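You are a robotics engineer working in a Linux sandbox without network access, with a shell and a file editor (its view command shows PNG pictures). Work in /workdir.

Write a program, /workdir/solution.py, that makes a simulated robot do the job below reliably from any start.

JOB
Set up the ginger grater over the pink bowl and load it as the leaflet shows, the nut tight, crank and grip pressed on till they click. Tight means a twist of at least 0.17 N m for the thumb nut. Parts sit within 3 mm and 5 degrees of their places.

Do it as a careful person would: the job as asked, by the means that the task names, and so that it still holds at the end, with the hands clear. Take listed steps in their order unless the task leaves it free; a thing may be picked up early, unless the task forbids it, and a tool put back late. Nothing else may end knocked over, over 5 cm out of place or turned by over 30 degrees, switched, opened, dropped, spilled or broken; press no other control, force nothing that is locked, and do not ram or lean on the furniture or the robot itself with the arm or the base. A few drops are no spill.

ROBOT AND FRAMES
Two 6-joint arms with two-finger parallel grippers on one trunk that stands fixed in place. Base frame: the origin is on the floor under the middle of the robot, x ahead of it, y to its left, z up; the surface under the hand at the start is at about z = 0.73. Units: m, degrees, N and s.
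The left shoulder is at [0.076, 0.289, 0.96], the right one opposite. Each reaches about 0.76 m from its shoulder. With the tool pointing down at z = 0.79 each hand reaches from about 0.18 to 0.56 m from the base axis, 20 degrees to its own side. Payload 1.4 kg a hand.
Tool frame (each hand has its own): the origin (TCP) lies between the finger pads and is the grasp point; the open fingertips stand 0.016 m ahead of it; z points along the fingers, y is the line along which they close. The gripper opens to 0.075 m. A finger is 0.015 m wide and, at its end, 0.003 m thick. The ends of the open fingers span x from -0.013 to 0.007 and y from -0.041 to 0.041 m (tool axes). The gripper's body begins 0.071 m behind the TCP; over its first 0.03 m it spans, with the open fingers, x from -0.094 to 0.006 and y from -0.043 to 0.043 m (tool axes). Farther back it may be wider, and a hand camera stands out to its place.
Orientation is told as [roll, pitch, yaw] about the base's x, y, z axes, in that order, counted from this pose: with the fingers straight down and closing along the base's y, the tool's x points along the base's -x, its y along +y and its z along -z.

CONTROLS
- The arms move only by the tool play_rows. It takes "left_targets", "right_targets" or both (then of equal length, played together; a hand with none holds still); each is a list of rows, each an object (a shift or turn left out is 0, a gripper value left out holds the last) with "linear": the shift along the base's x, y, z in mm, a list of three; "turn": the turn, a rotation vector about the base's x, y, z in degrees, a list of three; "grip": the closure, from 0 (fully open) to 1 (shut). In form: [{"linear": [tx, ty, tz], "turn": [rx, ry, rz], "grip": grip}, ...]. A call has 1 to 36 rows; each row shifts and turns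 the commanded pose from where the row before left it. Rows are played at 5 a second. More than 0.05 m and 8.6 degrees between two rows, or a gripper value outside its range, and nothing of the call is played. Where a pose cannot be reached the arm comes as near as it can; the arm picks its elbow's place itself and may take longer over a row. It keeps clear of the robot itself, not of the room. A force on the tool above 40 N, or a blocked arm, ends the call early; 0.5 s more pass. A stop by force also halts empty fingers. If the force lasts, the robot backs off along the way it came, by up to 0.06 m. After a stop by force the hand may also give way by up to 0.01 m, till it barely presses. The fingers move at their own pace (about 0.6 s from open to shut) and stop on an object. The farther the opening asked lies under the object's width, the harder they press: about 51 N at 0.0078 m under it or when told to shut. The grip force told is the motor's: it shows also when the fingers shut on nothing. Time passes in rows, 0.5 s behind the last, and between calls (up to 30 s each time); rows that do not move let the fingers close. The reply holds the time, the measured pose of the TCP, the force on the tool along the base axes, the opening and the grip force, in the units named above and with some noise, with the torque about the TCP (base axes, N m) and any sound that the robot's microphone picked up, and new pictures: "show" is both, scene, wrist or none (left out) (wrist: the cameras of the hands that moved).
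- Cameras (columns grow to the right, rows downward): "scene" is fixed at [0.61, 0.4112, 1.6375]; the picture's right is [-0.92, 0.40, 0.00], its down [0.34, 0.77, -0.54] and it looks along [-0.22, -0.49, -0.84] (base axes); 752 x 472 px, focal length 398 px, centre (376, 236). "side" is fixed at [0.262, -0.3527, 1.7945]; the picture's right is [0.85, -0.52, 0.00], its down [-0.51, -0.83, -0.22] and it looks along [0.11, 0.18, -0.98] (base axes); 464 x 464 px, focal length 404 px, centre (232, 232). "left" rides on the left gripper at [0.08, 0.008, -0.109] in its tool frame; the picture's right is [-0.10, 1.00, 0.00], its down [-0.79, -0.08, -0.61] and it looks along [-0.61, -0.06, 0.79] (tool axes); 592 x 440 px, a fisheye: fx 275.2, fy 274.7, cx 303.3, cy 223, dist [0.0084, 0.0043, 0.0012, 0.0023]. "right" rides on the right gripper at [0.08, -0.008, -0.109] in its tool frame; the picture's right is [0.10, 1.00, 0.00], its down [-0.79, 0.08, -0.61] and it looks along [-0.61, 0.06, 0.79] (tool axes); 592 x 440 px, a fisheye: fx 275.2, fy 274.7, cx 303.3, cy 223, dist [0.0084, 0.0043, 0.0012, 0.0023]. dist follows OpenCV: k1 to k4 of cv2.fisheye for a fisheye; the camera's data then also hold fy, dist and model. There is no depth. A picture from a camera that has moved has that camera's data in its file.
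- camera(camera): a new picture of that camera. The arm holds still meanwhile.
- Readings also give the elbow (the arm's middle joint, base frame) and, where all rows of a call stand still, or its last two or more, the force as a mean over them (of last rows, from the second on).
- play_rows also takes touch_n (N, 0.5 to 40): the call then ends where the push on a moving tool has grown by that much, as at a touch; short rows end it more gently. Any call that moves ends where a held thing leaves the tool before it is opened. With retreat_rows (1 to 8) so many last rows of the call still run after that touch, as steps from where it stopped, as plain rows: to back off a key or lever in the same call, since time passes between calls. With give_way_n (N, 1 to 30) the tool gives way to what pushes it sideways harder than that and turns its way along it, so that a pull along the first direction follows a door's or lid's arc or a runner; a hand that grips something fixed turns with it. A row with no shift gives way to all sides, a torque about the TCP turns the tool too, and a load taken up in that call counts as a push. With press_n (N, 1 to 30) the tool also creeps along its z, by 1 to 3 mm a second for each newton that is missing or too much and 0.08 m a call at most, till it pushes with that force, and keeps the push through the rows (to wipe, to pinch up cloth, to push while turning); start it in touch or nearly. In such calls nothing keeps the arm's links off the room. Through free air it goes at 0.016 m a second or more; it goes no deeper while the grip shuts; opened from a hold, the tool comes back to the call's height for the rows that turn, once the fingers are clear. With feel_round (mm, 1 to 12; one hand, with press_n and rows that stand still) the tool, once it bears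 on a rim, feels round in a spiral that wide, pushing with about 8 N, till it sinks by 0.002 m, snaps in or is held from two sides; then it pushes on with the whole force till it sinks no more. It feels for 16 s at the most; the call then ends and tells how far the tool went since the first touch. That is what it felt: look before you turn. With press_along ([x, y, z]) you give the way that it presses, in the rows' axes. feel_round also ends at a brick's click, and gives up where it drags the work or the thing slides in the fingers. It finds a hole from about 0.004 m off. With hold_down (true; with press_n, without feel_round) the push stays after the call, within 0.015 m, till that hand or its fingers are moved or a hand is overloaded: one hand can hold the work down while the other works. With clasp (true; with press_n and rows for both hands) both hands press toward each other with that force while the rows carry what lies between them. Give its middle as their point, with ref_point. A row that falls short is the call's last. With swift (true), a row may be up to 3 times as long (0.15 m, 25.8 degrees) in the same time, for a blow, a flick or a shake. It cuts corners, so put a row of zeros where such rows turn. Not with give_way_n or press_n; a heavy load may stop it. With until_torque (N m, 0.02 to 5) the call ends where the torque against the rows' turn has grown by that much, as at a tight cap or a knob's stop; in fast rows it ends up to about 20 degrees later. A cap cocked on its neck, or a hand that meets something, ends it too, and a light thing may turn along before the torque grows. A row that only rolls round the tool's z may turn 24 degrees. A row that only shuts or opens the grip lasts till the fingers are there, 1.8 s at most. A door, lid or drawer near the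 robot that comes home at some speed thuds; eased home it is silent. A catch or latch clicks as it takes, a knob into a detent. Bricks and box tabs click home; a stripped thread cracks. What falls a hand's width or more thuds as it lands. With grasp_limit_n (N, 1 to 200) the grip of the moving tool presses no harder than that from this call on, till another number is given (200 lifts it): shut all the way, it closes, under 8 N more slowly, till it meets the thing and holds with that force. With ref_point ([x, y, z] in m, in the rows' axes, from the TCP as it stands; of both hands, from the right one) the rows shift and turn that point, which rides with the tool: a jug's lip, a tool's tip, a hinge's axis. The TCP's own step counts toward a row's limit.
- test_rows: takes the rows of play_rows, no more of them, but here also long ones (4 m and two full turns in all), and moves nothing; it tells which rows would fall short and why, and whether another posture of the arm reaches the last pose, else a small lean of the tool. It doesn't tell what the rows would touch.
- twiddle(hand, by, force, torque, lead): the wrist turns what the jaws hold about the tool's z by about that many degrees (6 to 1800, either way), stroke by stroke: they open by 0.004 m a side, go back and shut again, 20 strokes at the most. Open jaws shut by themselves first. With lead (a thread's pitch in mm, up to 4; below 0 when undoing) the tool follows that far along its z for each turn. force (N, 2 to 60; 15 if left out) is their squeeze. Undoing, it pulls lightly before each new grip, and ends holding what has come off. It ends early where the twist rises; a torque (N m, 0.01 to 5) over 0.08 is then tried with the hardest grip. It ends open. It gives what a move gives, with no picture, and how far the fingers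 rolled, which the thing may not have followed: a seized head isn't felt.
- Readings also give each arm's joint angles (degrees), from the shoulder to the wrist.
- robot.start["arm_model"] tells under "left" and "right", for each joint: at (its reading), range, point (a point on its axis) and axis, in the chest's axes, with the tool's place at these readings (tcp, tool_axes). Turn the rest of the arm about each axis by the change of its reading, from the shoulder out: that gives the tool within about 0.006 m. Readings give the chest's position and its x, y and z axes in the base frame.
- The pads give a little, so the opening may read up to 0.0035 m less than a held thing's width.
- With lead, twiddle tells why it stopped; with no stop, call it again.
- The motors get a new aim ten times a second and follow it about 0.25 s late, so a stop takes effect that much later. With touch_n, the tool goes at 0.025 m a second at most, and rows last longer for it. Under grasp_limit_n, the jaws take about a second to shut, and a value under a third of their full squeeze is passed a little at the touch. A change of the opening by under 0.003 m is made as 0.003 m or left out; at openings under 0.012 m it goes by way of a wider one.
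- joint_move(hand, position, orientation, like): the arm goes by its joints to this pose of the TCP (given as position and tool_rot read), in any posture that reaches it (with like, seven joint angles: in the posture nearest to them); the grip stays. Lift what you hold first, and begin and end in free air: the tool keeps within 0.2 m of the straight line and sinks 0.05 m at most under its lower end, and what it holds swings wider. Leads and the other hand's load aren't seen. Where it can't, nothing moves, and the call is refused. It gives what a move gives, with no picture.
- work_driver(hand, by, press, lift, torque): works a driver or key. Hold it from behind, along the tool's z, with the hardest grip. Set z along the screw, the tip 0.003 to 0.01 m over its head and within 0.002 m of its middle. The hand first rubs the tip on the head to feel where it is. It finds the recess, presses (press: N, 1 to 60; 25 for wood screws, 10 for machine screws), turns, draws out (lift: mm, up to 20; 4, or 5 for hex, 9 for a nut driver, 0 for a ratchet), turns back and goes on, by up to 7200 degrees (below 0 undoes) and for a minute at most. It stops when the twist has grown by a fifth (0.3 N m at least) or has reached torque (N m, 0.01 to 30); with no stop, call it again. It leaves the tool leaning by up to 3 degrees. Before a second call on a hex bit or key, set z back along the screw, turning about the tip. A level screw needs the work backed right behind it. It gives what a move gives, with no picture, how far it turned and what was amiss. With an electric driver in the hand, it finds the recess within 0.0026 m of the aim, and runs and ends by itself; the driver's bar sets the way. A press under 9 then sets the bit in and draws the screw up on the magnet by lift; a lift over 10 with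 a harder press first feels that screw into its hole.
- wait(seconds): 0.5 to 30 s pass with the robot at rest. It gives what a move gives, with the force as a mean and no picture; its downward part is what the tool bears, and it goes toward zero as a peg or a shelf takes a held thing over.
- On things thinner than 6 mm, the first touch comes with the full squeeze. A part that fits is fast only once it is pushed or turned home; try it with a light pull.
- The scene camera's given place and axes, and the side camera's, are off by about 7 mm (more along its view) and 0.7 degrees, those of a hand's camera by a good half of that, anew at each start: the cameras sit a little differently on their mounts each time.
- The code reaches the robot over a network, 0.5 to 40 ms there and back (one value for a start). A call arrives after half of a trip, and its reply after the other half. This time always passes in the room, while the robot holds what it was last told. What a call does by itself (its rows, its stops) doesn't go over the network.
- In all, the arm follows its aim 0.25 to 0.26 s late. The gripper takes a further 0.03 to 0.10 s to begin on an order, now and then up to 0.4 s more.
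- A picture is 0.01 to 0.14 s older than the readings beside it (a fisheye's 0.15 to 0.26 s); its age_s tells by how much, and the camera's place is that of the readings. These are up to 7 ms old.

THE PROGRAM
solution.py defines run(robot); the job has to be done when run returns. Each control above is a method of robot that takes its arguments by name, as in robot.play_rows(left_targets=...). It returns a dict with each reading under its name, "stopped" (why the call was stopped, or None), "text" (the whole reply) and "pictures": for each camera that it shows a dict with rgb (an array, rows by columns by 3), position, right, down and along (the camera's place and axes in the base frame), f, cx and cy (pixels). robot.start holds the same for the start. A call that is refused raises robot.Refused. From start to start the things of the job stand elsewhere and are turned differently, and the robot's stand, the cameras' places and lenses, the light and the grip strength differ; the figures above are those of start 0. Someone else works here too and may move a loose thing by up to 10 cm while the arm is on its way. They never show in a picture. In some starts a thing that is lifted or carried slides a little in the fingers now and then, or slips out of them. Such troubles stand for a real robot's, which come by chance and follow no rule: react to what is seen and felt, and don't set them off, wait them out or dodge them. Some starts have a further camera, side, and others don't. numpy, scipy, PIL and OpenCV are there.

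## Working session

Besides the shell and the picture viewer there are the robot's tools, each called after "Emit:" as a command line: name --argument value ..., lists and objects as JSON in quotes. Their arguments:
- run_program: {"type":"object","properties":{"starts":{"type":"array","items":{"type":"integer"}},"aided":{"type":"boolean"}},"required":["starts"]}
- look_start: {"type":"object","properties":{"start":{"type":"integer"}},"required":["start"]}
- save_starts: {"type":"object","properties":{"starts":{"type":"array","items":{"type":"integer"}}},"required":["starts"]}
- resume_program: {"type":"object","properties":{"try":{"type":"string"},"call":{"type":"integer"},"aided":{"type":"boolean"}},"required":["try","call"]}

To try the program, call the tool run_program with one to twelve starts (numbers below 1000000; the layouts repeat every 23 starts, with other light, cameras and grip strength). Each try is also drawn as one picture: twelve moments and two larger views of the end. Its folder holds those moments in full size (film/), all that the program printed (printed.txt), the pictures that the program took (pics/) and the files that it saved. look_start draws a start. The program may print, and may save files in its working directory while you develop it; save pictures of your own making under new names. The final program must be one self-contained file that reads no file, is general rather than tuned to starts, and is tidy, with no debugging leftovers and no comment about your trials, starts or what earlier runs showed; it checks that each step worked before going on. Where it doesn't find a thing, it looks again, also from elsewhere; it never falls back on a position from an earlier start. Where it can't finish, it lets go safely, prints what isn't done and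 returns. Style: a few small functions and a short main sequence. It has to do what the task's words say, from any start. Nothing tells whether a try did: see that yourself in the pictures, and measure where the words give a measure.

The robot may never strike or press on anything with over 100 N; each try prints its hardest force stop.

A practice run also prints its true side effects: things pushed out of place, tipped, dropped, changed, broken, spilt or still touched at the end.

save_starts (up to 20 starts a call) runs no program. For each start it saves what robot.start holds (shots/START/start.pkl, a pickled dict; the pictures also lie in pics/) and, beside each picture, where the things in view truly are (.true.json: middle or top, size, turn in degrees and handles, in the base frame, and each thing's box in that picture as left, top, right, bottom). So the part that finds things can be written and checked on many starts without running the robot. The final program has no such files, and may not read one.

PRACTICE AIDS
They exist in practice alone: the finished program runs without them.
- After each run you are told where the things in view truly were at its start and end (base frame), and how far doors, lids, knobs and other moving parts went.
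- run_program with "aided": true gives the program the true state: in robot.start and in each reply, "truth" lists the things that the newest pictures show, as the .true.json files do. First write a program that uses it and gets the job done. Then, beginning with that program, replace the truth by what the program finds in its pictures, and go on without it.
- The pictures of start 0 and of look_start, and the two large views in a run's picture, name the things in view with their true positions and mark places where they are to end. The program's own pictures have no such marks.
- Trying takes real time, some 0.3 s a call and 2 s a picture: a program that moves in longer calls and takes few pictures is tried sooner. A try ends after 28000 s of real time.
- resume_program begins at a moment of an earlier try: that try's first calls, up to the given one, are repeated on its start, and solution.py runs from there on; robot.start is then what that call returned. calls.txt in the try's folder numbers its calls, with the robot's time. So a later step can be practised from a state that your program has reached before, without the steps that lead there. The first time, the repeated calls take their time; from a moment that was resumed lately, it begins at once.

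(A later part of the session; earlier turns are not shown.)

```bash
cd /workdir/dev; python3 - <<'E'
from sub import *
sub('30','@ shift(-2))','@ shift(-2.5))')
E
cd ..; ./L 054_start46 262 470 | grep "nut\|pusher" | cut -c1-110 | awk '!s[$1 $4]++' | head -40; cd dev; python3 t_push.py 054_start46 3 264 271
```

```text
 262 see r nut 0.77 58 d [-1.1 0.2 -0.7 -0. 0.3 0.] sd 1.12 err [20. 2.8 0.6]
 267 see r nut 0.88 54 d [-0.1 -0.7 1.2 0.1 0.5 -0.] sd 1.80 err [21.7 3.1 1.3]
 268 MOVED pusher [0. 14. 0.]
 269 > lose nut
 272 > fetch nut _
 274 see r nut 0.43 22 d [4.3 36.6 -0.4 -0. 0.1 0.] sd 30.30 err [16.1 -41.7 0.5]
 279 see l nut 0.62 8 d [-0. 0.2 0.6 2.8 -0. 0.] sd 30.25 err [-164.5 671.6 3.]
 281 see l nut 0.39 12 d [0.1 2.3 -0.8 0.1 0. 0.] sd 2.53 err [-164.7 671.8 3.]
 288 see r pusher 0.87 60 d [12.6 8.2 -0.7 -0.2 0.1 -3.6] sd 1.74 err [17.5 5.3 0.4]
 290 see r pusher 0.94 75 d [0.2 0.1 -1. 0.1 0. 0.1] sd 1.92 err [18. 4.5 0.3]
 294 see r pusher 0.73 51 d [-0.1 -0.7 0.6 0. 0.1 0.1] sd 1.59 err [17.9 4.6 0.4]
 297 see l nut 0.00 0 d [0. -0. 0. 0. 0. 0.] sd 30.20 err [-160.6 646.4 3.]
 299 see l nut 0.84 5 d [-0. -2.9 29. 0.6 -0. -0.] sd 30.23 err [-220.2 634. 3.]
 308 see r pusher 0.77 61 d [0.6 -0.9 -0.8 -0.2 0.1 -0.2] sd 1.60 err [18.2 4.9 0.4]
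 310 see r pusher 0.91 75 d [-0.1 0.3 -0.6 -0. -0. 0.1] sd 1.50 err [18.2 4.8 0.4]
 312 see r pusher 0.76 54 d [0.4 2.5 -2.8 0.4 0.2 -0.1] sd 5.06 err [18.1 4.8 0.4]
 321 see l nut 0.00 0 d [0. 0. 0. 0. 0. 0.] sd 30.22 err [-160.7 661.2 3.]
 323 see l nut 0.63 32 d [0.1 11.8 5.9 -2. -0.1 -0.] sd 30.21 err [-157.7 674.4 3.]
 323 > rake left nut
 328 > fetch nut _
 331 see l nut 0.00 0 d [0. -0. 0. 0. 0. 0.] sd 30.23 err [-149.2 466.2 3.]
 334 see l nut 0.27 5 d [0. 5.5 34.3 -2.6 -0. 0.] sd 30.31 err [-149.2 466.4 3.]
 346 see r pusher 0.90 62 d [0.4 0.5 -0.4 -0.1 0.1 -0.] sd 1.41 err [17.9 4.8 0.3]
 348 see r pusher 0.92 73 d [0.1 0.1 -0.6 0.1 0. 0.1] sd 1.38 err [17.9 4.6 0.3]
 350 see r nut 0.00 0 d [0. 0. -0. 0. 0. 0.] sd 30.23 err [24.5 117.8 3.]
 353 see r pusher 0.88 230 d [2.1 -2.8 4.3 -0.4 -0.2 -0.6] sd 4.32 err [18. 4.6 0.4]
 353 see r nut 0.56 35 d [0.1 25.7 -12.6 -2.3 0.2 0.] sd 30.24 err [-1.7 106. 3.]
 356 see r pusher 0.73 51 d [0.8 -0.5 -0.6 -0. 0.2 0.] sd 1.57 err [18.3 4.7 0.4]
 359 see l nut 0.00 0 d [0. 0. 0. 0. 0. 0.] sd 30.20 err [-162.1 651.3 3.]
 361 see l nut 0.70 11 d [-0. 9.1 -56.1 7.6 -0. 0.] sd 30.22 err [-215.1 624.9 3.]
 365 see l nut 0.00 0 d [0. 0. 0. 0. 0. 0.] sd 30.21 err [-153.4 645.9 3.]
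 367 see l nut 0.33 18 d [-0. -2.7 42.2 2.5 -0. -0.] sd 30.20 err [-153.4 645.9 3.]
 369 see l nut 0.00 0 d [0. 0. -0. 0. 0. 0.] sd 30.23 err [-157.2 673.3 3.]
 372 see r pusher 0.78 61 d [0.8 -0.7 -1.3 -0.1 0.1 -0.] sd 1.56 err [18.7 4.5 0.4]
 374 see r pusher 0.94 76 d [0.1 0. -0.9 0. -0.1 0.1] sd 1.35 err [18.7 4.4 0.4]
 376 see r pusher 0.78 57 d [1.3 1.4 -2.1 0.2 0.1 0.1] sd 4.99 err [18.6 4.4 0.4]
 376 see r nut 0.82 25 d [-0.1 -0. -0. 0. -0.1 -0.] sd 30.21 err [-145.2 176.3 3.]
 378 see r nut 0.77 43 d [-0. -0.1 -0.1 0.4 -0.4 -0.] sd 1.16 err [-145.4 176.3 3.]
 406 > inspect nut
 409 see r pusher 0.61 128 d [-1.1 3.9 0.9 0.8 0.3 0.1] sd 5.42 err [18.6 4.4 0.5]
264 right tip [ 496.3 -554.   738.7] push [ 0.1 -0.4 -0.8]
266 right tip [ 494.6 -552.9  771.4] push [-0.1 -0.   1.6]
270 right tip [ 568.8 -491.7  823.1] push [-0.2  0.1  0.2]
```

```bash
cd /workdir/dev; cat raw.py | cut -c1-200; python3 - <<'E'
import pickle
R=pickle.load(open('../runs/054_start46/rec.pkl','rb'))
print({r['n']:r['k'] for r in R[0] if r['n'] in (274,288,290,353,376,378)})
E
N=330 PAD=70 python3 show.py 054_start46 274:nut 290:pusher 353:pusher 378:nut; grep -n "^NUT" -A3 ../src/30*; sed -n '/^class View/,/def project/p' ../src/40*
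```

```text
"""raw.py run k k k : pictures by index (negative from the end)"""
from load import *
d=glob.glob('/workdir/runs/'+sys.argv[1]+'*')[0]; N=int(os.environ.get('N',440))
fs=sorted((f for f in glob.glob(d+'/pics/*.png') if '/000_' not in f),key=lambda f:int(f.split('/')[-1].split('_')[0]))
sheet([cv2.resize(cv2.imread(fs[int(k)])[::-1,::-1],(N,N*440//592),interpolation=cv2.INTER_AREA) for k in sys.argv[2:]],min(len(sys.argv)-2,1330//N))
{274: 70, 288: 76, 290: 77, 353: 104, 376: 114, 378: 115}
85:NUT = Kind(Shape([lathe([(0, 8), (6.4, 8)]), lathe([(6.4, 12.1), (19, 12.1)])], [lathe([(0, 2.9), (19, 2.9)])], tint=TAN, matt=False),
86-           [(24.2, pinch((0, 0, 13), bite=7)), (24.2, pinch((0, 0, 13), bite=4, tilts=range(30, 331, 5)))], ROUND)
87:NUT.falls = np.array([*NUT.falls, half_turn("x", 0, 0, 9.5)])
88-BARREL = shift(z=52.3) @ turn("y", 90)
89-HOUSING = Kind(Shape([lathe([(-39.3, 30), (39.3, 30)], BARREL), box((-37, 34.06), both(20.9), (67.3, 97)),
90-                      box((-14.5, 25.6), both(17.5), (0, 21))],
class View:
    """One picture, with its lens and the frame of its camera."""
    numbers = itertools.count()

    def __init__(self, picture, camera):
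        self.rgb, self.tints, self.camera, self.number = picture["rgb"], tints_of(picture["rgb"]), camera, next(View.numbers)
        self.focal = np.array([picture["f"], picture.get("fy", picture["f"])])
        self.centre = np.array([picture["cx"], picture["cy"]]) - 0.5
        self.bend = np.r_[picture["dist"][::-1], 1] if picture.get("model") == "fisheye" else None
        self.size = np.array(self.rgb.shape[1::-1])
        mix = np.array([[0.5, 0.6, 0.4], [1.3, -1.3, 0], [0.7, 0.7, -1.4]], np.float32)
        self.tones = cv2.transform(self.rgb.astype(np.float32), mix)
        self.grain = float(np.median(norm(self.tones - cv2.blur(self.tones, (3, 3)))[:200, 150:450]))

    def project(self, points):
```

View /workdir/v/a.png

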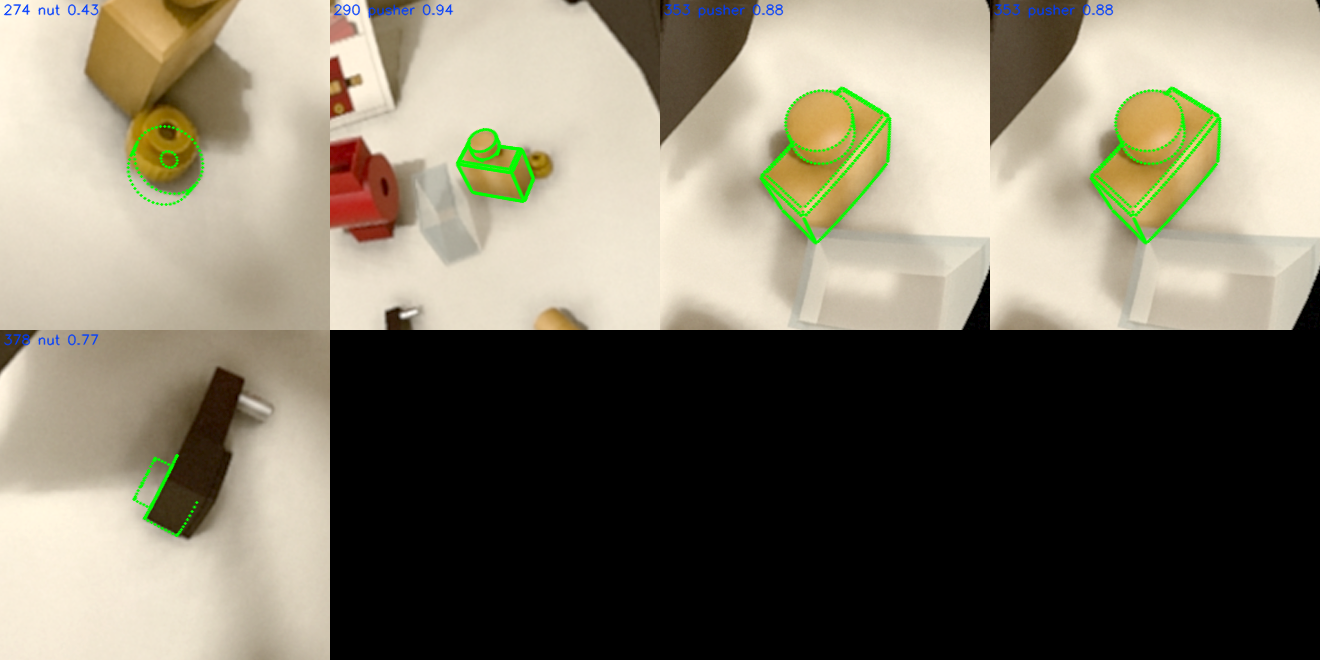

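```bash
cd /workdir/dev; python3 - <<'E'
from sub import *
redef('70','scan','''def blank_known(view):
    """Takes the colour out of whatever in a picture is accounted for, so that a thing that has fallen against it stands out."""
    world, mask = view.camera.world, np.zeros(view.size[::-1], np.uint8)
    for thing in sorted((t for t in world.things if t.known >= 1), key=lambda t: (t is world.cradle, -norm(t.shape.half))):
        if thing is world.cradle or thing.fitted or observe(view, thing).score > SEEN:
            corners = at(inv(view.camera.pose) @ thing.pose, thing.shape.corners)
            if corners[:, 2].min() > 0 and thing.kind is not HOPPER:
                cv2.fillConvexPoly(mask, cv2.convexHull(view.project(corners).round().astype(np.int32)), 1)
    view.tints[:, cv2.dilate(mask, np.ones((3, 3))) > 0] = 0


def scan(view):
    """Takes in every loose thing that a picture shows."""
    world = view.camera.world
    if any(t.rests is t.kind.falls for t in world.loose):
        blank_known(view)
    for tint, outline in patches(view):
        things = {t.kind: t for t in sorted(world.loose, key=lambda t: len(t.rests)) if t.shape.tint == tint}
        if found := [s for thing in things.values() for patch in thing.shape.patches for s in sightings(view, outline, thing, patch)]:
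            take_in(view, sorted(found, key=lambda s: -s[0]))''')
E
python3 build.py m; grep -n "^def " load.py; cat > t_lost.py <<'E'
exec(open('t_dbg.py').read())
import json
run,tag,name,lo,hi=*sys.argv[1:4],int(sys.argv[4]),int(sys.argv[5])
fs=sorted((f for f in glob.glob(f'../runs/{run}/pics/*.png') if '/000_' not in f),key=lambda f:int(f.split('/')[-1].split('_')[0]))
_,R_=state(run,tag)
for n,k in sorted({(r['n'],r['k']) for r in R_[0] if lo<=r['n']<=hi}):
    w,_=state(run,tag,n); th=getattr(w,name); lose(th); th.known=0.
    a=getattr(w,fs[k].split('_')[-1][:-4]); a.loosen(spread(*PLAY)*2)
    p=json.load(open(fs[k][:-3]+'json')); p['rgb']=cv2.imread(fs[k])[...,::-1].copy(); t0=time.time(); scan(View(p,a.camera))
    if th.known: print(n,a.side,round(th.known,2),th.middle.round(),th.pose[2,2].round(1),round(time.time()-t0,1))
E
python3 t_lost.py 054_start46 3 nut 270 378
```

```text
7:def sheet(ims,w,f='/workdir/v/a.png'):
11:def overlay(view,items,n=500,pad=8,gamma=.7,roi=None,blockers=(),text=''):
23:def pics(run): return pickle.load(open(glob.glob(f'/workdir/runs/{run}/pics.pkl')[0],'rb'))
24:def tru(p,name):
274 left 0.36 [413. 301. 742.] 0.0 3.6
277 left 0.36 [379.  17. 742.] -0.0 3.5
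285 right 0.45 [ 332. -386.  742.] -0.0 4.1
292 right 0.41 [ 330. -161.  742.] -0.0 6.3
294 left 0.4 [285. 224. 742.] 0.0 2.8
323 left 0.5 [497. 265. 742.] -0.0 3.7
337 left 0.35 [369.  12. 742.] -0.0 3.4
350 right 0.37 [ 569. -211.  742.] -0.0 3.0
356 left 0.42 [278. 221. 742.] 0.0 2.6
```

```bash
cd /workdir; ls; ls dev src; wc -l src/*; cat dev/build.py; cat dev/show.py; cat dev/t_lost.py
```

```text
L
S
T
dev
old
pics
runs
shots
solution.py
src
start0
v
dev:
F
build.py
d_base.py
d_crank.py
d_fing.py
d_fing2.py
d_fing3.py
d_hous.py
d_more.py
d_more2.py
dims.py
e_arm.py
e_arm2.py
fake.py
gather.py
hooks.py
kin_test.py
layouts.py
lib0.py
load.py
m.py
m1.py
m2.py
m3.py
m4.py
raw.py
show.py
sub.py
t1.py
t_15.py
t_8.py
t_aa.py
t_aa2.py
t_arc.py
t_b3.py
t_body.py
t_body2.py
t_cl.py
t_col.py
t_dbg.py
t_dbg2.py
t_dbg3.py
t_drag.py
t_drop.py
t_drop2.py
t_fall.py
t_fall2.py
t_find.py
t_fit.py
t_gin.py
t_gin2.py
t_gin3.py
t_lay.py
t_lost.py
t_plan.py
t_push.py
t_rel.py
t_scan.py
t_site.py
t_twin.py
t_w.py
t_why.py
t_why2.py
t_why3.py
vw.py

src:
10_geometry.py
15_kinematics.py
20_shapes.py
30_parts.py
40_vision.py
50_world.py
60_arm.py
65_plan.py
67_grasps.py
70_find.py
75_handle.py
76_base.py
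77_nut.py
78_crank.py
79_ginger.py
80_job.py
    92 src/10_geometry.py
    43 src/15_kinematics.py
   126 src/20_shapes.py
   130 src/30_parts.py
   154 src/40_vision.py
   163 src/50_world.py
   183 src/60_arm.py
   164 src/65_plan.py
   134 src/67_grasps.py
   205 src/70_find.py
   268 src/75_handle.py
   136 src/76_base.py
    80 src/77_nut.py
   111 src/78_crank.py
    53 src/79_ginger.py
    50 src/80_job.py
  2092 total
"""build.py [dev main] [run snap]"""
import glob,sys,pickle,base64,zlib
src=''.join(open(f).read() for f in sorted(glob.glob('/workdir/src/[0-9]*.py')))
if len(sys.argv)>1:
    res=None
    if len(sys.argv)>2:
        d=glob.glob(f'/workdir/runs/{sys.argv[2]}')[0]; n,b=pickle.load(open(d+'/rec.pkl','rb'))[1][sys.argv[3]]
        res=(n,base64.b64encode(zlib.compress(b)).decode(),int(sys.argv[3])); print('resume',d,'call',n)
    src+=f'\n_RESUME={res!r}\n'+open('/workdir/dev/hooks.py').read()+open(f'/workdir/dev/{sys.argv[1]}.py').read()
open('/workdir/solution.py','w').write(src.rstrip()+'\n'); compile(src,'s','exec')
"""show.py run [n or n:name or a-b ...]"""
from load import *
K=dict(base=BASE,bowl=BOWL,drum=DRUM,cradle=CRADLE,housing=HOUSING,column=COLUMN,pusher=PUSHER,crank=CRANK,ginger=GINGER,second_ginger=GINGER,nut=NUT,grip=GRIP,hopper=HOPPER)
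if 'LEAFLET' in globals(): K['leaflet']=LEAFLET
SH=dict({k:v.shape for k,v in K.items()},FINGER=FINGER,PALM=PALM)
@functools.cache
def last(d):
    R=pickle.load(open(d+'/rec.pkl','rb')); return R[3] if len(R)>3 else R[0][-1]['k']
def picture(d,n,cam):
    fs=sorted((f[:-4] for f in glob.glob(d+'/pics/*.png') if '/000_' not in f),key=lambda f:int(f.split('/')[-1].split('_')[0]))
    f=fs[n-1+len(fs)-last(d)] if n else f'{d}/pics/000_{cam}'; p=json.load(open(f+'.json')); p['rgb']=cv2.imread(f+'.png')[...,::-1].copy(); return p
if __name__=='__main__':
    d=glob.glob('/workdir/runs/'+sys.argv[1])[0]; rec=pickle.load(open(d+'/rec.pkl','rb'))[0]; ims=[]; N=int(os.environ.get('N',330)); pad=int(os.environ.get('PAD',14))
    for a in sys.argv[2:]:
        rng,_,name=a.partition(':'); lo,_,hi=rng.partition('-')
        for r in rec:
            if int(lo)<=r['n']<=int(hi or lo) and r['name'].startswith(name):
                v=View(picture(d,r['k'],r['cam']),None)
                ims.append(overlay(v,[([(SH[r['name']],EYE)],r[os.environ.get('WHICH','pose')])],n=N,pad=pad,blockers=[(SH[s],p) for s,p in r['blockers'] if s in SH],text=f"{r['n']} {r['name']} {r['score']:.2f}"))
    sheet(ims,min(len(ims),1330//N))
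exec(open('t_dbg.py').read())
import json
run,tag,name,lo,hi=*sys.argv[1:4],int(sys.argv[4]),int(sys.argv[5])
fs=sorted((f for f in glob.glob(f'../runs/{run}/pics/*.png') if '/000_' not in f),key=lambda f:int(f.split('/')[-1].split('_')[0]))
_,R_=state(run,tag)
for n,k in sorted({(r['n'],r['k']) for r in R_[0] if lo<=r['n']<=hi}):
    w,_=state(run,tag,n); th=getattr(w,name); lose(th); th.known=0.
    a=getattr(w,fs[k].split('_')[-1][:-4]); a.loosen(spread(*PLAY)*2)
    p=json.load(open(fs[k][:-3]+'json')); p['rgb']=cv2.imread(fs[k])[...,::-1].copy(); t0=time.time(); scan(View(p,a.camera))
    if th.known: print(n,a.side,round(th.known,2),th.middle.round(),th.pose[2,2].round(1),round(time.time()-t0,1))
```

```bash
cd /workdir; cat src/79_ginger.py src/80_job.py src/70_find.py
```

```text
# ---------------------------------------------------------------- the ginger

def ginger_place(along):
    return shift(along, 0, -6)


def spot_ginger(ginger):
    """Looks down into the hopper for where along it a chunk has come to stand."""
    world, hopper = ginger.world, ginger.world.hopper
    taken = [t.place[0, 3] for t in world.things if t.parent is hopper and t is not ginger]
    for arm in world.arms * 2:
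        rest(arm.other)
        point_camera(arm, hopper.middle, (), [*hopper.pose[:3, :2].T] * 2)
        view, eye = photograph(arm), arm.camera.pose
        observe(view, hopper, world.housing)
        guesses = {x: inv(arm.camera.pose) @ hopper.pose @ ginger_place(x) for x in range(-16, 17, 4) if all(abs(x - t) > 18 for t in taken)}
        fits = {x: fit(view, [(ginger.shape, EYE)], guess, spread(2, 2, 1, 3, 2, 1), guess, 0, blockers_for(eye, [ginger], [arm]))
                for x, guess in guesses.items()}
        along = max(fits, key=lambda x: fits[x].merit * fits[x].support)
        ginger.put(hopper, ginger_place(along), spread(2, 2, 0.5, 3, 2, 0))
        if observe(view, ginger, start=fits[along].pose).score > SEEN:
            return
        arm.shun()
    raise Setback(f"the {ginger.name} is not seen standing in the hopper")


def lower(arm, seat):
    """Takes the held chunk down as far as the fingers go freely into the hopper, since a longer fall may topple it."""
    for height in np.linspace(50, seat.short - 5, 11):
        nudge(arm, seat.over(height))
        if seat.miss[2] > height + 4 and arm.push[2] < -2.5:
            height = seat.miss[2] + 1.5
            drive({arm: arm.read}, 0.25)
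            break
    settle(arm, seat.over(height), 1)


def load_ginger(ginger):
    """Stands a chunk in the free end of the hopper."""
    world, hopper = ginger.world, ginger.world.hopper
    first = world.ginger.place[0, 3]
    along = 12.3 if ginger is world.ginger else -math.copysign(np.clip(24.3 - abs(first), 12, 16.5), first)
    seats = [Seat(ginger, hopper, ginger_place(along), 62, short=short, spare=-5) for short in (19, 23, 27, 32, 38)]
    seat = next((seat for seat in seats if min(seat.costs(arm).min() for arm in world.arms) < 12), seats[-1])
    if not ginger.fitted:
        arm = fetch(ginger, seat.costs)
        carry_to(arm, seat)
        enter(arm, seat, 55)
        lower(arm, seat)
        let_go(arm, hopper, 4.5)
    spot_ginger(ginger)


# ---------------------------------------------------------------- the job

def steps(w):
    """The steps in the leaflet's order, each a name, a function and its argument."""
    return [("finding the parts", survey, w),
            ("setting the base in reach", site_base, w),
            ("bowl", fit_on_base, Seat(w.bowl, w.base, shift(-39, 0, 15.7), 3, push=2)),
            ("column", fit_on_base, Seat(w.column, w.base, shift(60, -11, 15.2), 15.8)),
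            ("thumb nut", fit_nut, w),
            ("housing", fit_part, Seat(w.housing, w.column, shift(-5.5, 11, 52), 18)),
            ("drum", fit_drum, w),
            ("crank", fit_crank, w),
            ("grip", fit_grip, w),
            ("letting the crank hang", hang_crank, w),
            ("hopper", fit_part, Seat(w.hopper, w.housing, shift(-1.5, 0, 83.6), 13.4, push=7)),
            ("first ginger", load_ginger, w.ginger),
            ("second ginger", load_ginger, w.second_ginger),
            ("pusher", fit_part, Seat(w.pusher, w.hopper, shift(z=29), 27, push=2))]


def free_hands(arms):
    """Puts down what the hands carry, and lets go of what they hold."""
    for arm in arms * 3:
        with contextlib.suppress(Setback):
            if arm.held:
                put_aside(arm, free_spots(arm.held))
            elif arm.busy:
                let_go(arm)


def attempt(world, name, step, argument):
    """Tries a step a few times, and tells whether it worked. The drum stays held while the crank stands out sideways."""
    for _ in range(8):
        try:
            step(argument)
            return True
        except (Setback, world.robot.Refused) as trouble:
            print(f"{name}: {trouble}")
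            free_hands([world.right] if name in ("crank", "grip") and world.crank.fitted else world.arms)
    return False


def run(robot):
    world = World(robot)
    left = [name for name, *_ in itertools.dropwhile(lambda step: attempt(world, *step), steps(world))]
    free_hands(world.arms)
    for arm in world.arms:
        with contextlib.suppress(Setback):
            rest(arm)
    print("Not done: " + ", ".join(left) if left else "The grater is set up and loaded.")
# ---------------------------------------------------------------- finding things

def patches(view):
    """The tint and the convex outline of each coloured patch that stands mostly free of others, largest first."""
    found, coloured = [], cv2.dilate(view.tints[[RED, PINK]].max(0), np.ones((3, 3)))
    for tint, levels in ((RED, (0.5, 2)), (PINK, (0.7,)), (TAN, (0.5, 1.2, 2.2)), (GLASS, (0.5, 1.1)), (DARK, (0.9, 1.3, 1.6))):
        for level in levels:
            mask = view.tints[tint] > level + (tint == DARK) * coloured
            mask = cv2.morphologyEx(mask.astype(np.uint8), cv2.MORPH_OPEN, np.ones((3, 3)))
            mask = cv2.morphologyEx(mask, cv2.MORPH_CLOSE, np.ones((9, 9) if tint in (DARK, GLASS) else (1, 1)))
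            for edge in cv2.findContours(mask, cv2.RETR_EXTERNAL, cv2.CHAIN_APPROX_NONE)[0]:
                outline = cv2.convexHull(edge)[:, 0].astype(np.float32)
                area, centre = cv2.contourArea(outline), centre_of(outline)
                if area < 40 or any(t == tint and abs(a / area - 1) < 0.2 and norm(c - centre) < 4 for a, c, t, _ in found):
                    continue
                if tint in (RED, PINK) or (sample(coloured, edge + 3 * unit(edge - centre)) > 0.5).mean() < 0.25:
                    found.append((area, centre, tint, outline))
    return [patch[2:] for patch in sorted(found, key=lambda patch: -patch[0])]


def centre_of(outline):
    moments = cv2.moments(outline)
    return np.array([moments["m10"], moments["m01"]], np.float32) / (moments["m00"] + 1e-9)


def likeness(view, patch, pose, outline):
    """How much an outline has in common with that of a shape's tinted patch, middle on middle."""
    own = cv2.convexHull(view.project(at(pose, patch)).astype(np.float32))[:, 0]
    common = cv2.intersectConvexConvex(own - centre_of(own), outline - centre_of(outline))[0]
    return common / (cv2.contourArea(own) + cv2.contourArea(outline) - common)


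def lay_on_ray(eye, ray, stance, point):
    """The pose on the table in which a point of a thing in the given stance lies on a camera's ray."""
    point, ray = at(stance, point), eye[:3, :3] @ ray
    return shift(*eye[:3, 3] + ray * (TABLE + point[2] - eye[2, 3]) / min(ray[2], -0.1) - point) @ stance


def sighting(view, outline, thing, patch, pose):
    """A patch read as a thing near some pose: how well it fits, the kind, the pose on the table, the pose in the camera's frame."""
    eye, shape = view.camera.pose, thing.shape
    matrix = carry(inv(pose) @ shift(*at(pose, patch.mean(0))))
    found = fit(view, [(shape, EYE)], inv(eye) @ pose, matrix @ spread(5, 5, 5, 2, 2, 10) @ matrix.T, inv(eye) @ pose, 8)
    quality = found.merit * likeness(view, patch, found.pose, outline) ** 0.5 * found.support / (found.support + 6)
    way, stance = stance_near(thing.rests, eye @ found.pose)
    pose = lay_on_ray(eye, unit(at(found.pose, shape.middle)), stance, shape.middle)
    return quality * (1 if way < len(thing.kind.rests) else 0.93), thing.kind, pose, found.pose


def sightings(view, outline, thing, patch):
    """The ways to read a patch as a thing."""
    eye, kind, world = view.camera.pose, thing.kind, thing.world
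    ray, middle = view.rays(centre_of(outline)), (patch.max(0) + patch.min(0)) / 2
    poses = [lay_on_ray(eye, ray, turn("z", yaw) @ rest, middle)
             for rest in thing.rests for yaw in range(0, 360 // len(kind.folds) if rest[2, 2] > 0.9 else 360, 15)]
    spot = poses[0][:3, 3]
    if spot[0] < 135 or unit(spot - eye[:3, 3])[2] > -0.45 or min(norm(spot - shoulder) for shoulder in SHOULDER.values()) > 850:
        return []
    if len(world.table) and on_top(world, spot[None]) < -130:
        return []
    alike = np.array([likeness(view, patch, inv(eye) @ pose, outline) for pose in poses])
    found = [sighting(view, outline, thing, patch, poses[i]) for i in np.argsort(-alike)[:6 + 4 * len(thing.rests)]
             if alike[i] > max(0.5, alike.max() - 0.2)]
    if found and kind.twin is not None:
        found.append(sighting(view, outline, thing, patch, eye @ max(found, key=lambda s: s[0])[3] @ kind.twin))
    return [s for s in found if s[0] > 0.35]


def turned_alike(kind, pose, other):
    return np.trace(inv(pose) @ other @ kind.folds, axis1=1, axis2=2).max() > 3.8


def lay_down(thing, pose, doubt=30):
    thing.put(thing.world, pose, spread(0))
    thing.loosen(spread(doubt, doubt, 0.3, 0.5, 0.5, doubt / 2))
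    thing.fallen = abs(pose[2, 2] - thing.kind.rests[0, 2, 2]) > 0.3


def lose(thing):
    """Takes a thing to lie somewhere under where it was last."""
    lay_down(thing, on_table(*thing.pose[:2, 3]) @ thing.kind.rests[0])
    thing.known, thing.lead, thing.rests = 0.01, 0.0, thing.kind.falls


def take_in(view, found):
    """Takes in the readings of one patch, best first. What more pictures show, and show better, overrules the rest."""
    world, (quality, kind, pose, _) = view.camera.world, found[0]
    spot = at(pose, kind.shape.middle)
    world.sighted.append((quality, view.number, kind, spot))
    backing = sorted(s[:2] for s in world.sighted if s[2] is kind and norm(s[3] - spot) < 35)
    evidence = sum({number: quality for quality, number in backing}.values())
    apart = {t: norm(t.middle - spot) for t in world.things if t.known}
    rivals = [t for t in apart if apart[t] < (40 if t.kind is kind else 22) and t is not world.cradle]
    thing = min((t for t in world.loose if t.kind is kind), key=lambda t: apart[t] - 99 if t in rivals else t.known)
    if thing not in rivals:
        if any(t.known > evidence or t not in world.loose for t in [thing, *rivals]):
            return
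        for rival in rivals:
            rival.known = 0.0
        lay_down(thing, pose)
        thing.lead = 0.0
    for_it, against = ([s for s in found if s[1] is kind and turned_alike(kind, s[2], thing.pose) == alike] + [(0.3,)]
                       for alike in (True, False))
    thing.lead += for_it[0][0] - against[0][0]
    if thing.lead < 0:
        thing.lead, for_it = -thing.lead, against
        lay_down(thing, for_it[0][2])
    if len(for_it) > 1:
        thing.known = max(thing.known, evidence)
        observe(view, thing, start=for_it[0][3])


def blank_known(view):
    """Takes the colour out of whatever in a picture is accounted for, so that a thing that has fallen against it stands out."""
    world, mask = view.camera.world, np.zeros(view.size[::-1], np.uint8)
    for thing in sorted((t for t in world.things if t.known >= 1), key=lambda t: (t is world.cradle, -norm(t.shape.half))):
        if thing is world.cradle or thing.fitted or observe(view, thing).score > SEEN:
            corners = at(inv(view.camera.pose) @ thing.pose, thing.shape.corners)
            if corners[:, 2].min() > 0 and thing.kind is not HOPPER:
                cv2.fillConvexPoly(mask, cv2.convexHull(view.project(corners).round().astype(np.int32)), 1)
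    view.tints[:, cv2.dilate(mask, np.ones((3, 3))) > 0] = 0


def scan(view):
    """Takes in every loose thing that a picture shows."""
    world = view.camera.world
    if any(t.rests is t.kind.falls for t in world.loose):
        blank_known(view)
    for tint, outline in patches(view):
        things = {t.kind: t for t in sorted(world.loose, key=lambda t: len(t.rests)) if t.shape.tint == tint}
        if found := [s for thing in things.values() for patch in thing.shape.patches for s in sightings(view, outline, thing, patch)]:
            take_in(view, sorted(found, key=lambda s: -s[0]))


def nearest_arm(thing):
    return min(thing.world.arms, key=lambda arm: (arm.busy, norm(thing.middle - SHOULDER[arm.side])))


def inspect(thing):
    """Looks at a loose thing from near by, and forgets it if it is not seen."""
    world, spot, known = thing.world, thing.middle, thing.known
    arm = nearest_arm(thing)
    rest(arm.other)
    point_camera(arm, spot, [thing], unit(world.chance.normal(EYE[:2, :3], 0.5)), 150 + norm(thing.shape.half))
    view, thing.known = photograph(arm), 0.01
    world.sighted = [s for s in world.sighted if norm(s[3] - spot) > 35]
    scan(view)
    if thing.known < 0.5:
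        found = observe(view, thing)
        thing.known = 0.6 * (found.score > SEEN + 2.5 / (found.support + 1))
    if thing.known and norm(thing.middle - spot) < 35:
        thing.known += known
    elif len(world.table) and thing.kind not in (BASE, DRUM):
        thing.rests = thing.kind.falls
        scan(view)


def overviews(world):
    """Takes the two cameras over the table in turn, three times in slightly different ways."""
    for offset in (0, 12, -12):
        for arm, outward in ((world.left, 1), (world.right, -1)):
            for bearing, reach, rise, tilt in ((0, 330, 60, 18), (35, 320, 60, 12), (0, 240, -20, -15), (-35, 300, 60, 12)):
                tool = shift(*SHOULDER[arm.side]) @ turn("z", bearing * outward + offset) @ shift(reach, 0, rise)
                with contextlib.suppress(Setback):
                    rest(arm.other)
                    travel(arm, arm.joints_for(tool @ turn("y", 180 - tilt - offset / 2)).clip(LOWEST + 3, HIGHEST - 3))
                    yield photograph(arm)


def find(*things):
    """Looks round till the things are known, and which way round they lie."""
    views, looks = overviews(things[0].world), dict.fromkeys(things, 0)
    for count in itertools.count():
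        while unsure := [t for t in things if t.known and (t.known < 1 or t.lead < 0.12) and looks[t] < 4]:
            if count < 8 and len(things) > 1:
                break
            looks[unsure[0]] += 1
            with contextlib.suppress(Setback):
                inspect(unsure[0])
        missing = [t.name for t in things if t.known < 1]
        if not missing and not unsure:
            return
        if not (view := next(views, None)):
            raise Setback("not found: " + ", ".join(missing))
        scan(view)


def locate(thing):
    """Makes sure of a loose thing before it is picked up."""
    if thing.known:
        inspect(thing)
    find(thing)


def survey(world):
    for arm in world.arms:
        rest(arm)
        calibrate_camera(arm)
    find(*world.loose)
    world.cradle.put(world.drum, inv(CRADLED), spread(0))
    world.cradle.hang_on(world)
    world.cradle.known = 1.0
    world.table = np.vstack([at(t.pose, t.shape.corners)[:, :2] for t in world.things])
```

```bash
cd /workdir; cat src/75_handle.py; cat dev/t_dbg.py dev/sub.py
```

```text
# ---------------------------------------------------------------- picking up and putting down

class Seat:
    """Where a thing belongs on its host, and for how long a stretch it slides in; the first grasp may leave it short by so much,
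    and the jaws have so much to spare for letting go."""

    def __init__(self, thing, host, place, depth, push=9, clear=20, mouth=8, short=0, spare=12, handicap=0, arm=None):
        self.thing, self.host, self.place, self.depth, self.push, self.short = thing, host, place, depth, push, short
        self.clear, self.mouth, self.spare, self.handicap, self.arm, self.fold = depth + clear, depth + mouth, spare, handicap, arm, EYE

    @property
    def pose(self):
        return self.host.pose @ self.place @ self.fold

    @property
    def miss(self):
        return to_step(inv(self.pose) @ self.thing.pose)

    @property
    def up(self):
        return (EYE if self.host is self.thing.world else self.pose)[:3, 2]

    def over(self, height, aside=EYE):
        """The pose of the tool that holds the thing so high over the seat."""
        return shift(*height * self.up) @ self.pose @ aside @ inv(self.thing.place)

    def costs(self, arm):
        pose = self.pose @ shift(z=self.short)
        costs = grasp_costs(arm, self.thing, [pose], pose[:3, 2] * (self.clear - self.short), self.spare - 2)[0].min(0)
        return costs + (self.handicap if self.arm in (None, arm) else np.inf)


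def look(arm, *things):
    """Takes a picture, and tells whether it shows the last of the things."""
    view, world = photograph(arm), arm.world
    grater = [t for t in world.things if t is world.base or t.fitted]
    together = list(dict.fromkeys(t for t in (*things, *grater) if t in grater))
    if things[0] in grater and len(together) > 1:
        observe(view, *together)
    return [observe(view, thing).score > SEEN for thing in things][-1]


def make_sure(arm, thing):
    """Checks from close by that a loose thing is still there, and lies the way round that it was taken to."""
    view, eye, twin = photograph(arm), arm.camera.pose, thing.kind.twin
    found = observe(view, thing)
    if found.score < SEEN:
        thing.known, thing.lead = 0.01, 0.0
        arm.shun()
        raise Setback(f"the {thing.name} is not where it was")
    if twin is not None:
        turned = best_fit(view, [(thing.shape, EYE)], found.pose @ twin, spread(2, 2), blockers_for(eye, [thing], [arm]))
        if turned.merit > found.merit + 0.07:
            lay_down(thing, thing.pose @ twin, 4)
            thing.lead = 1.0
            raise Setback(f"the {thing.name} lies the other way round")


def take_hold(arm, thing, grasp, width):
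    set_jaws(arm, opening(width))
    travel(arm, arm.joints_for(thing.pose @ grasp @ shift(z=-50)))
    for back in (22, 0, 0):
        if back and not thing.fitted:
            make_sure(arm, thing)
        else:
            look(arm, thing)
        glide(arm, thing.pose @ grasp @ shift(z=-back))
    settle(arm, thing.pose @ grasp)
    arm.busy = True
    set_jaws(arm, 0, thing.kind.squeeze)
    if not -min(4.5, 0.75 * width) < arm.width - width < 3:
        arm.shun()
        raise Setback(f"the fingers did not close on the {thing.name}")


def pick(arm, thing, grasp, width):
    take_hold(arm, thing, grasp, width)
    thing.hang_on(arm)
    thing.loosen(spread(1.5, 3))
    arm.pinch = arm.width
    glide(arm, shift(*LIFT) @ arm.pose)
    look(arm, thing)


def let_go(arm, parent=None, spare=14):
    drive({arm: arm.read}, 0.4)
    if arm.held:
        arm.held.hang_on(parent)
    arm.busy = False
    set_jaws(arm, arm.width + spare)
    glide(arm, arm.pose @ shift(z=-45))


def carry_to(arm, seat):
    """Carries the held thing to just over its seat, turned the way that suits the arm best."""
    thing = seat.thing
    joints = arm.joints_for(np.array([seat.over(height, thing.kind.folds) for height in (seat.short, seat.clear)]))
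    room, gap = slack(joints).min(0), elbow_room(arm, thing, joints[0], arm.width + seat.spare)
    best = np.argmax(np.minimum(room, 20) + gap - norm(joints[0] - arm.read) / 20 + 10 * np.minimum(np.minimum(room, gap), 3))
    seat.fold = seat.fold @ thing.kind.folds[best]
    travel(arm, joints[1, best])


def set_down(arm, pose):
    thing = arm.held
    seat = Seat(thing, arm.world, pose, 0, clear=LIFT[2])
    carry_to(arm, seat)
    look(arm, thing)
    with contextlib.suppress(Blocked):
        glide(arm, seat.over(16))
        for height in (12, 8, 5):
            nudge(arm, seat.over(height))
        slide(arm, -seat.up, 16, 2)
    let_go(arm, arm.world)
    lay_down(thing, on_table(*thing.pose[:2, 3]) @ stance_near(thing.kind.falls, pose)[1], 8)
    thing.rests = thing.kind.falls if thing.fallen else thing.kind.rests


def rake_path(arm, thing):
    """Joint angles that lay the fingertips over a thing's far edge, by choice near an end, and draw them back."""
    x, y, _ = thing.middle - SHOULDER[arm.side]
    outward = shift(*thing.middle) @ turn("z", np.degrees(math.atan2(y, x)))
    points = np.mgrid[-40:40, -22:23:22, -20:20].reshape(3, -1).T
    points = points[thing.shape.gap(at(inv(thing.pose) @ outward, points)) < 0]
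    edges = [max(points[points[:, 1] == side], key=sum) for side in np.unique(points[:, 1])]
    tools = np.array([shift(*edge) @ turn("y", pitch) @ turn("z", roll) @ shift(z=-16)
                      for edge in edges for pitch in range(115, 165, 3) for roll in (-90, 90)])
    joints = arm.joints_for(outward @ shift((6, 6, -35, -75), 0, (24, 0, 0, 0))[:, None] @ tools)
    gaps = elbow_room(arm, thing, joints.reshape(-1, 6), 0).reshape(4, -1).min(0)
    marks = np.where(slack(joints).min(0) > 2, np.minimum(gaps, 25) + abs(tools[:, 1, 3]) / 3, -np.inf)
    if np.isinf(marks.max()):
        raise Setback(f"the {thing.name} is out of reach")
    return joints[:, marks.argmax()]


def rake(arm, thing):
    """Draws a low thing that no grasp reaches nearer, or first makes room for that."""
    path = rake_path(arm, thing)
    over, touch, _, end = arm.links(path)[-1]
    for other in arm.world.loose:
        if other not in (thing, arm.world.base) and gap_to([(other.shape, other.pose)], *arm_balls(arm, path, 0)).min() < 10:
            return clear_away(other, on_table(*other.middle[:2]), on_table(*end[:2, 3]))
    over, pull = inv(thing.pose) @ over, (end - touch)[:3, 3]
    set_jaws(arm, 0)
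    travel(arm, path[0])
    look(arm, thing)
    settle(arm, thing.pose @ over)
    slide(arm, -EYE[2, :3], 35, 2)
    goals = arm.joints_for(shift(*np.outer(pull, np.linspace(0, 1, 20))) @ arm.pose)
    play({arm: goals + arm.strain(goals, 2 * unit(pull) - (0, 0, 3))})
    glide(arm, shift(*LIFT) @ arm.pose)
    lay_down(thing, shift(*pull / 2) @ thing.pose)


def fetch(thing, goal, pick_up=True):
    """Hands a thing on by way of the table till one grasp takes it to its goal. Tells the arm for that grasp."""
    for _ in range(8):
        locate(thing)
        if neighbour := hindrance(thing):
            clear_away(neighbour, on_table(*thing.middle[:2]), on_table(*neighbour.middle[:2]))
            continue
        if np.isinf(lifting_cost(thing)) and thing.middle[2] < TABLE + 16:
            rake(nearest_arm(thing), thing)
            continue
        arm, grasp, width, stop = next_hop(thing, goal)
        if stop is not None or pick_up:
            rest(arm.other)
            pick(arm, thing, grasp, width)
        if stop is None:
            return arm
        set_down(arm, stop)
    raise Setback(f"the {thing.name} does not get to where it is needed")


def put_aside(arm, spots):
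    """Sets the held thing down on the handiest of the spots."""
    thing = arm.held
    joints = arm.joints_for((shift(z=[[0], [LIFT[2]]]) @ spots)[:, :, None] @ thing.kind.folds @ inv(thing.place))
    room = slack(joints).min(0)
    spot, fold = np.nonzero(room > 2)
    gap = elbow_room(arm, thing, joints[0, spot, fold], arm.width + 14)
    if not (gap > 2).any():
        raise Setback(f"there is no room to put the {thing.name} down")
    costs = 10 / room[spot, fold] + 12 / np.maximum(gap - 2, 0.01) + norm(spots[spot, :3, 3] - thing.middle) / 300
    set_down(arm, spots[spot[costs.argmin()]])


def clear_away(thing, *kept):
    spots = free_spots(thing, *kept)
    put_aside(fetch(thing, lambda arm: grasp_costs(arm, thing, spots[:60], LIFT).min((0, 1), initial=np.inf)), spots)


# ---------------------------------------------------------------- fitting things

def watch(seat, arms):
    return any([look(arm, seat.host, seat.thing) for arm in arms])


def frame_mouth(arm, seat):
    """Brings the other hand's camera to bear on where the thing goes in."""
    mouth = at(seat.pose, (0, 0, seat.mouth))
    across = [seat.up, unit(mouth - arm.camera.pose[:3, 3])]
    if not arm.other.busy:
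        with contextlib.suppress(Blocked):
            point_camera(arm.other, mouth, [seat.thing, seat.host], across, booked=[arm.joints_for(seat.over(seat.short))])
    watch(seat, [arm.other])


def enter(arm, seat, until):
    """Finds the way into the seat by light touches that spiral out from where the pictures show it."""
    watch(seat, [arm])
    frame_mouth(arm, seat)
    if not any(look(each, seat.host) for each in (arm.other, arm)):
        seat.host.known = 0.01
        raise Setback(f"the {seat.host.name} is not where it was")
    glide(arm, seat.over(seat.depth + 9))
    for touch in range(16):
        if touch % 6 == 5:
            frame_mouth(arm, seat)
        aside = turn("z", 137.5 * touch) @ shift(0.55 * touch ** 0.5) @ turn("z", 1.2 * math.sin(touch) - 137.5 * touch)
        for height in (6, 4.5, 3, 1.5, 0):
            nudge(arm, seat.over(seat.depth + height, aside))
            if height == 6:
                hover = arm.aim
            if height == 6 and touch % 3 == 2 or height in (6, 3) and touch == 0:
                watch(seat, arm.world.arms)
        trim = arm.aim - arm.read
        slide(arm, -seat.up, seat.miss[2] - until, 2)
        if seat.miss[2] < until + 2:
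            return drive({arm: arm.read + trim}, 0.25)
        drive({arm: hover + (hover - arm.read) / 2}, 0.25)
        seat.thing.loosen(spread(0.3, 0.7))
    raise Setback(f"the {seat.thing.name} does not go in")


def insert(arm, seat):
    carry_to(arm, seat)
    enter(arm, seat, max(seat.depth - 7, 0))
    slide(arm, -seat.up, seat.miss[2] + 4, seat.push)
    if seat.miss[2] > seat.short + 4:
        slide(arm, seat.up, seat.clear - seat.miss[2], 15)
        raise Setback(f"the {seat.thing.name} sticks")
    let_go(arm, seat.host)
    confirm(seat)


def fit_part(seat):
    insert(fetch(seat.thing, seat.costs), seat)


def confirm(seat):
    """Takes the thing as fitted, if a camera sees it so."""
    thing, arms = seat.thing, seat.thing.world.arms
    play = spread(0.4, 0.4, 4, 1, 1, 3) if seat.short else spread(0.4, 0.5)
    thing.put(seat.host, seat.place @ shift(z=np.clip(seat.miss[2], 0, seat.short)), play)
    seat.host.loosen(spread(0.5, 0.8) * seat.host.fitted)
    if watch(seat, arms):
        return
    for arm in [arm for arm in arms if not arm.busy] * 2:
        with contextlib.suppress(Blocked):
            rest(arm.other)
            point_camera(arm, thing.middle, [thing], [unit(thing.middle - arm.camera.pose[:3, 3])])
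            if watch(seat, [arm]):
                return
    lose(thing)
    raise Setback(f"the {thing.name} is not seen in its place")


exec(open("/workdir/dev/t_plan.py").read().split("if __name__")[0])
import zlib,base64
def state(run,tag,n=None):
    d=glob.glob(f'../runs/{run}')[0]; R_=pickle.load(open(d+'/rec.pkl','rb')); w=world(int(d.split('start')[1])%23)
    globals()['photograph']=lambda a:a.lens
    restore(w,base64.b64encode(zlib.compress(R_[1][tag][1])))
    for m in R_[2] if n else []:
        if m[0]<=n: a=getattr(w,m[1]); a.aim,a.read=m[4],m[5]; a.correct(0)
    return w,R_
def why(a,th,tool,width):
    w=a.world; j=a.joints_for(tool); c,r=arm_balls(a,j,width); out=[]
    for nm,pl in [('trunk',(TRUNK,EYE))]+[(t.name,(t.shape,t.pose)) for t in w.things if t is not th and t.known]:
        g=gap_to([pl],c[:,None],r); 
        if g.min()<8: out.append((nm,round(float(g.min()),1),at(inv(tool),c[g.argmin()]).round().tolist()))
    print(j.round(),'slack',slack(j).round(1),out,'fence',fence_gap(w,c,r).round())
def whynot(a,t,k=None,pose=None,n=3,spare=24):
    k=k or t.kind; tools=((t.pose if pose is None else pose)@k.folds)[:,None]@k.grasps
    j=a.joints_for(tools); ok=(slack(j)>2)&(tools[...,2,2]<.1); print('reach',ok.sum(),'sound',(ok&sound_grasps(k)).sum()); ok&=sound_grasps(k)
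    if not ok.any(): return
    wd=opening(np.broadcast_to(k.widths,ok.shape)[ok],spare); g=elbow_room(a,t,j[ok],wd)
    for b in np.argsort(-g)[:n]: print('  gap',g[b].round(1),wd[b],tools[ok][b][2,:3].round(2),end=' '); why(a,t,tools[ok][b],wd[b])
import glob
def sub(f,a,b):
    f=glob.glob(f'/workdir/src/{f}*')[0] if f[0].isdigit() else '/workdir/dev/'+f
    s=open(f).read(); assert s.count(a)==1,(f,s.count(a),a); open(f,'w').write(s.replace(a,b))
def redef(f,name,code):
    import re
    f=glob.glob(f'/workdir/src/{f}*')[0]; s=open(f).read()
    m=re.search(r'^(def|class) '+name+r'\b.*?\n\n\n',s,re.S|re.M); assert m,name
    open(f,'w').write(s[:m.start()]+(code.strip('\n')+'\n\n\n' if code.strip() else '')+s[m.end():])
```

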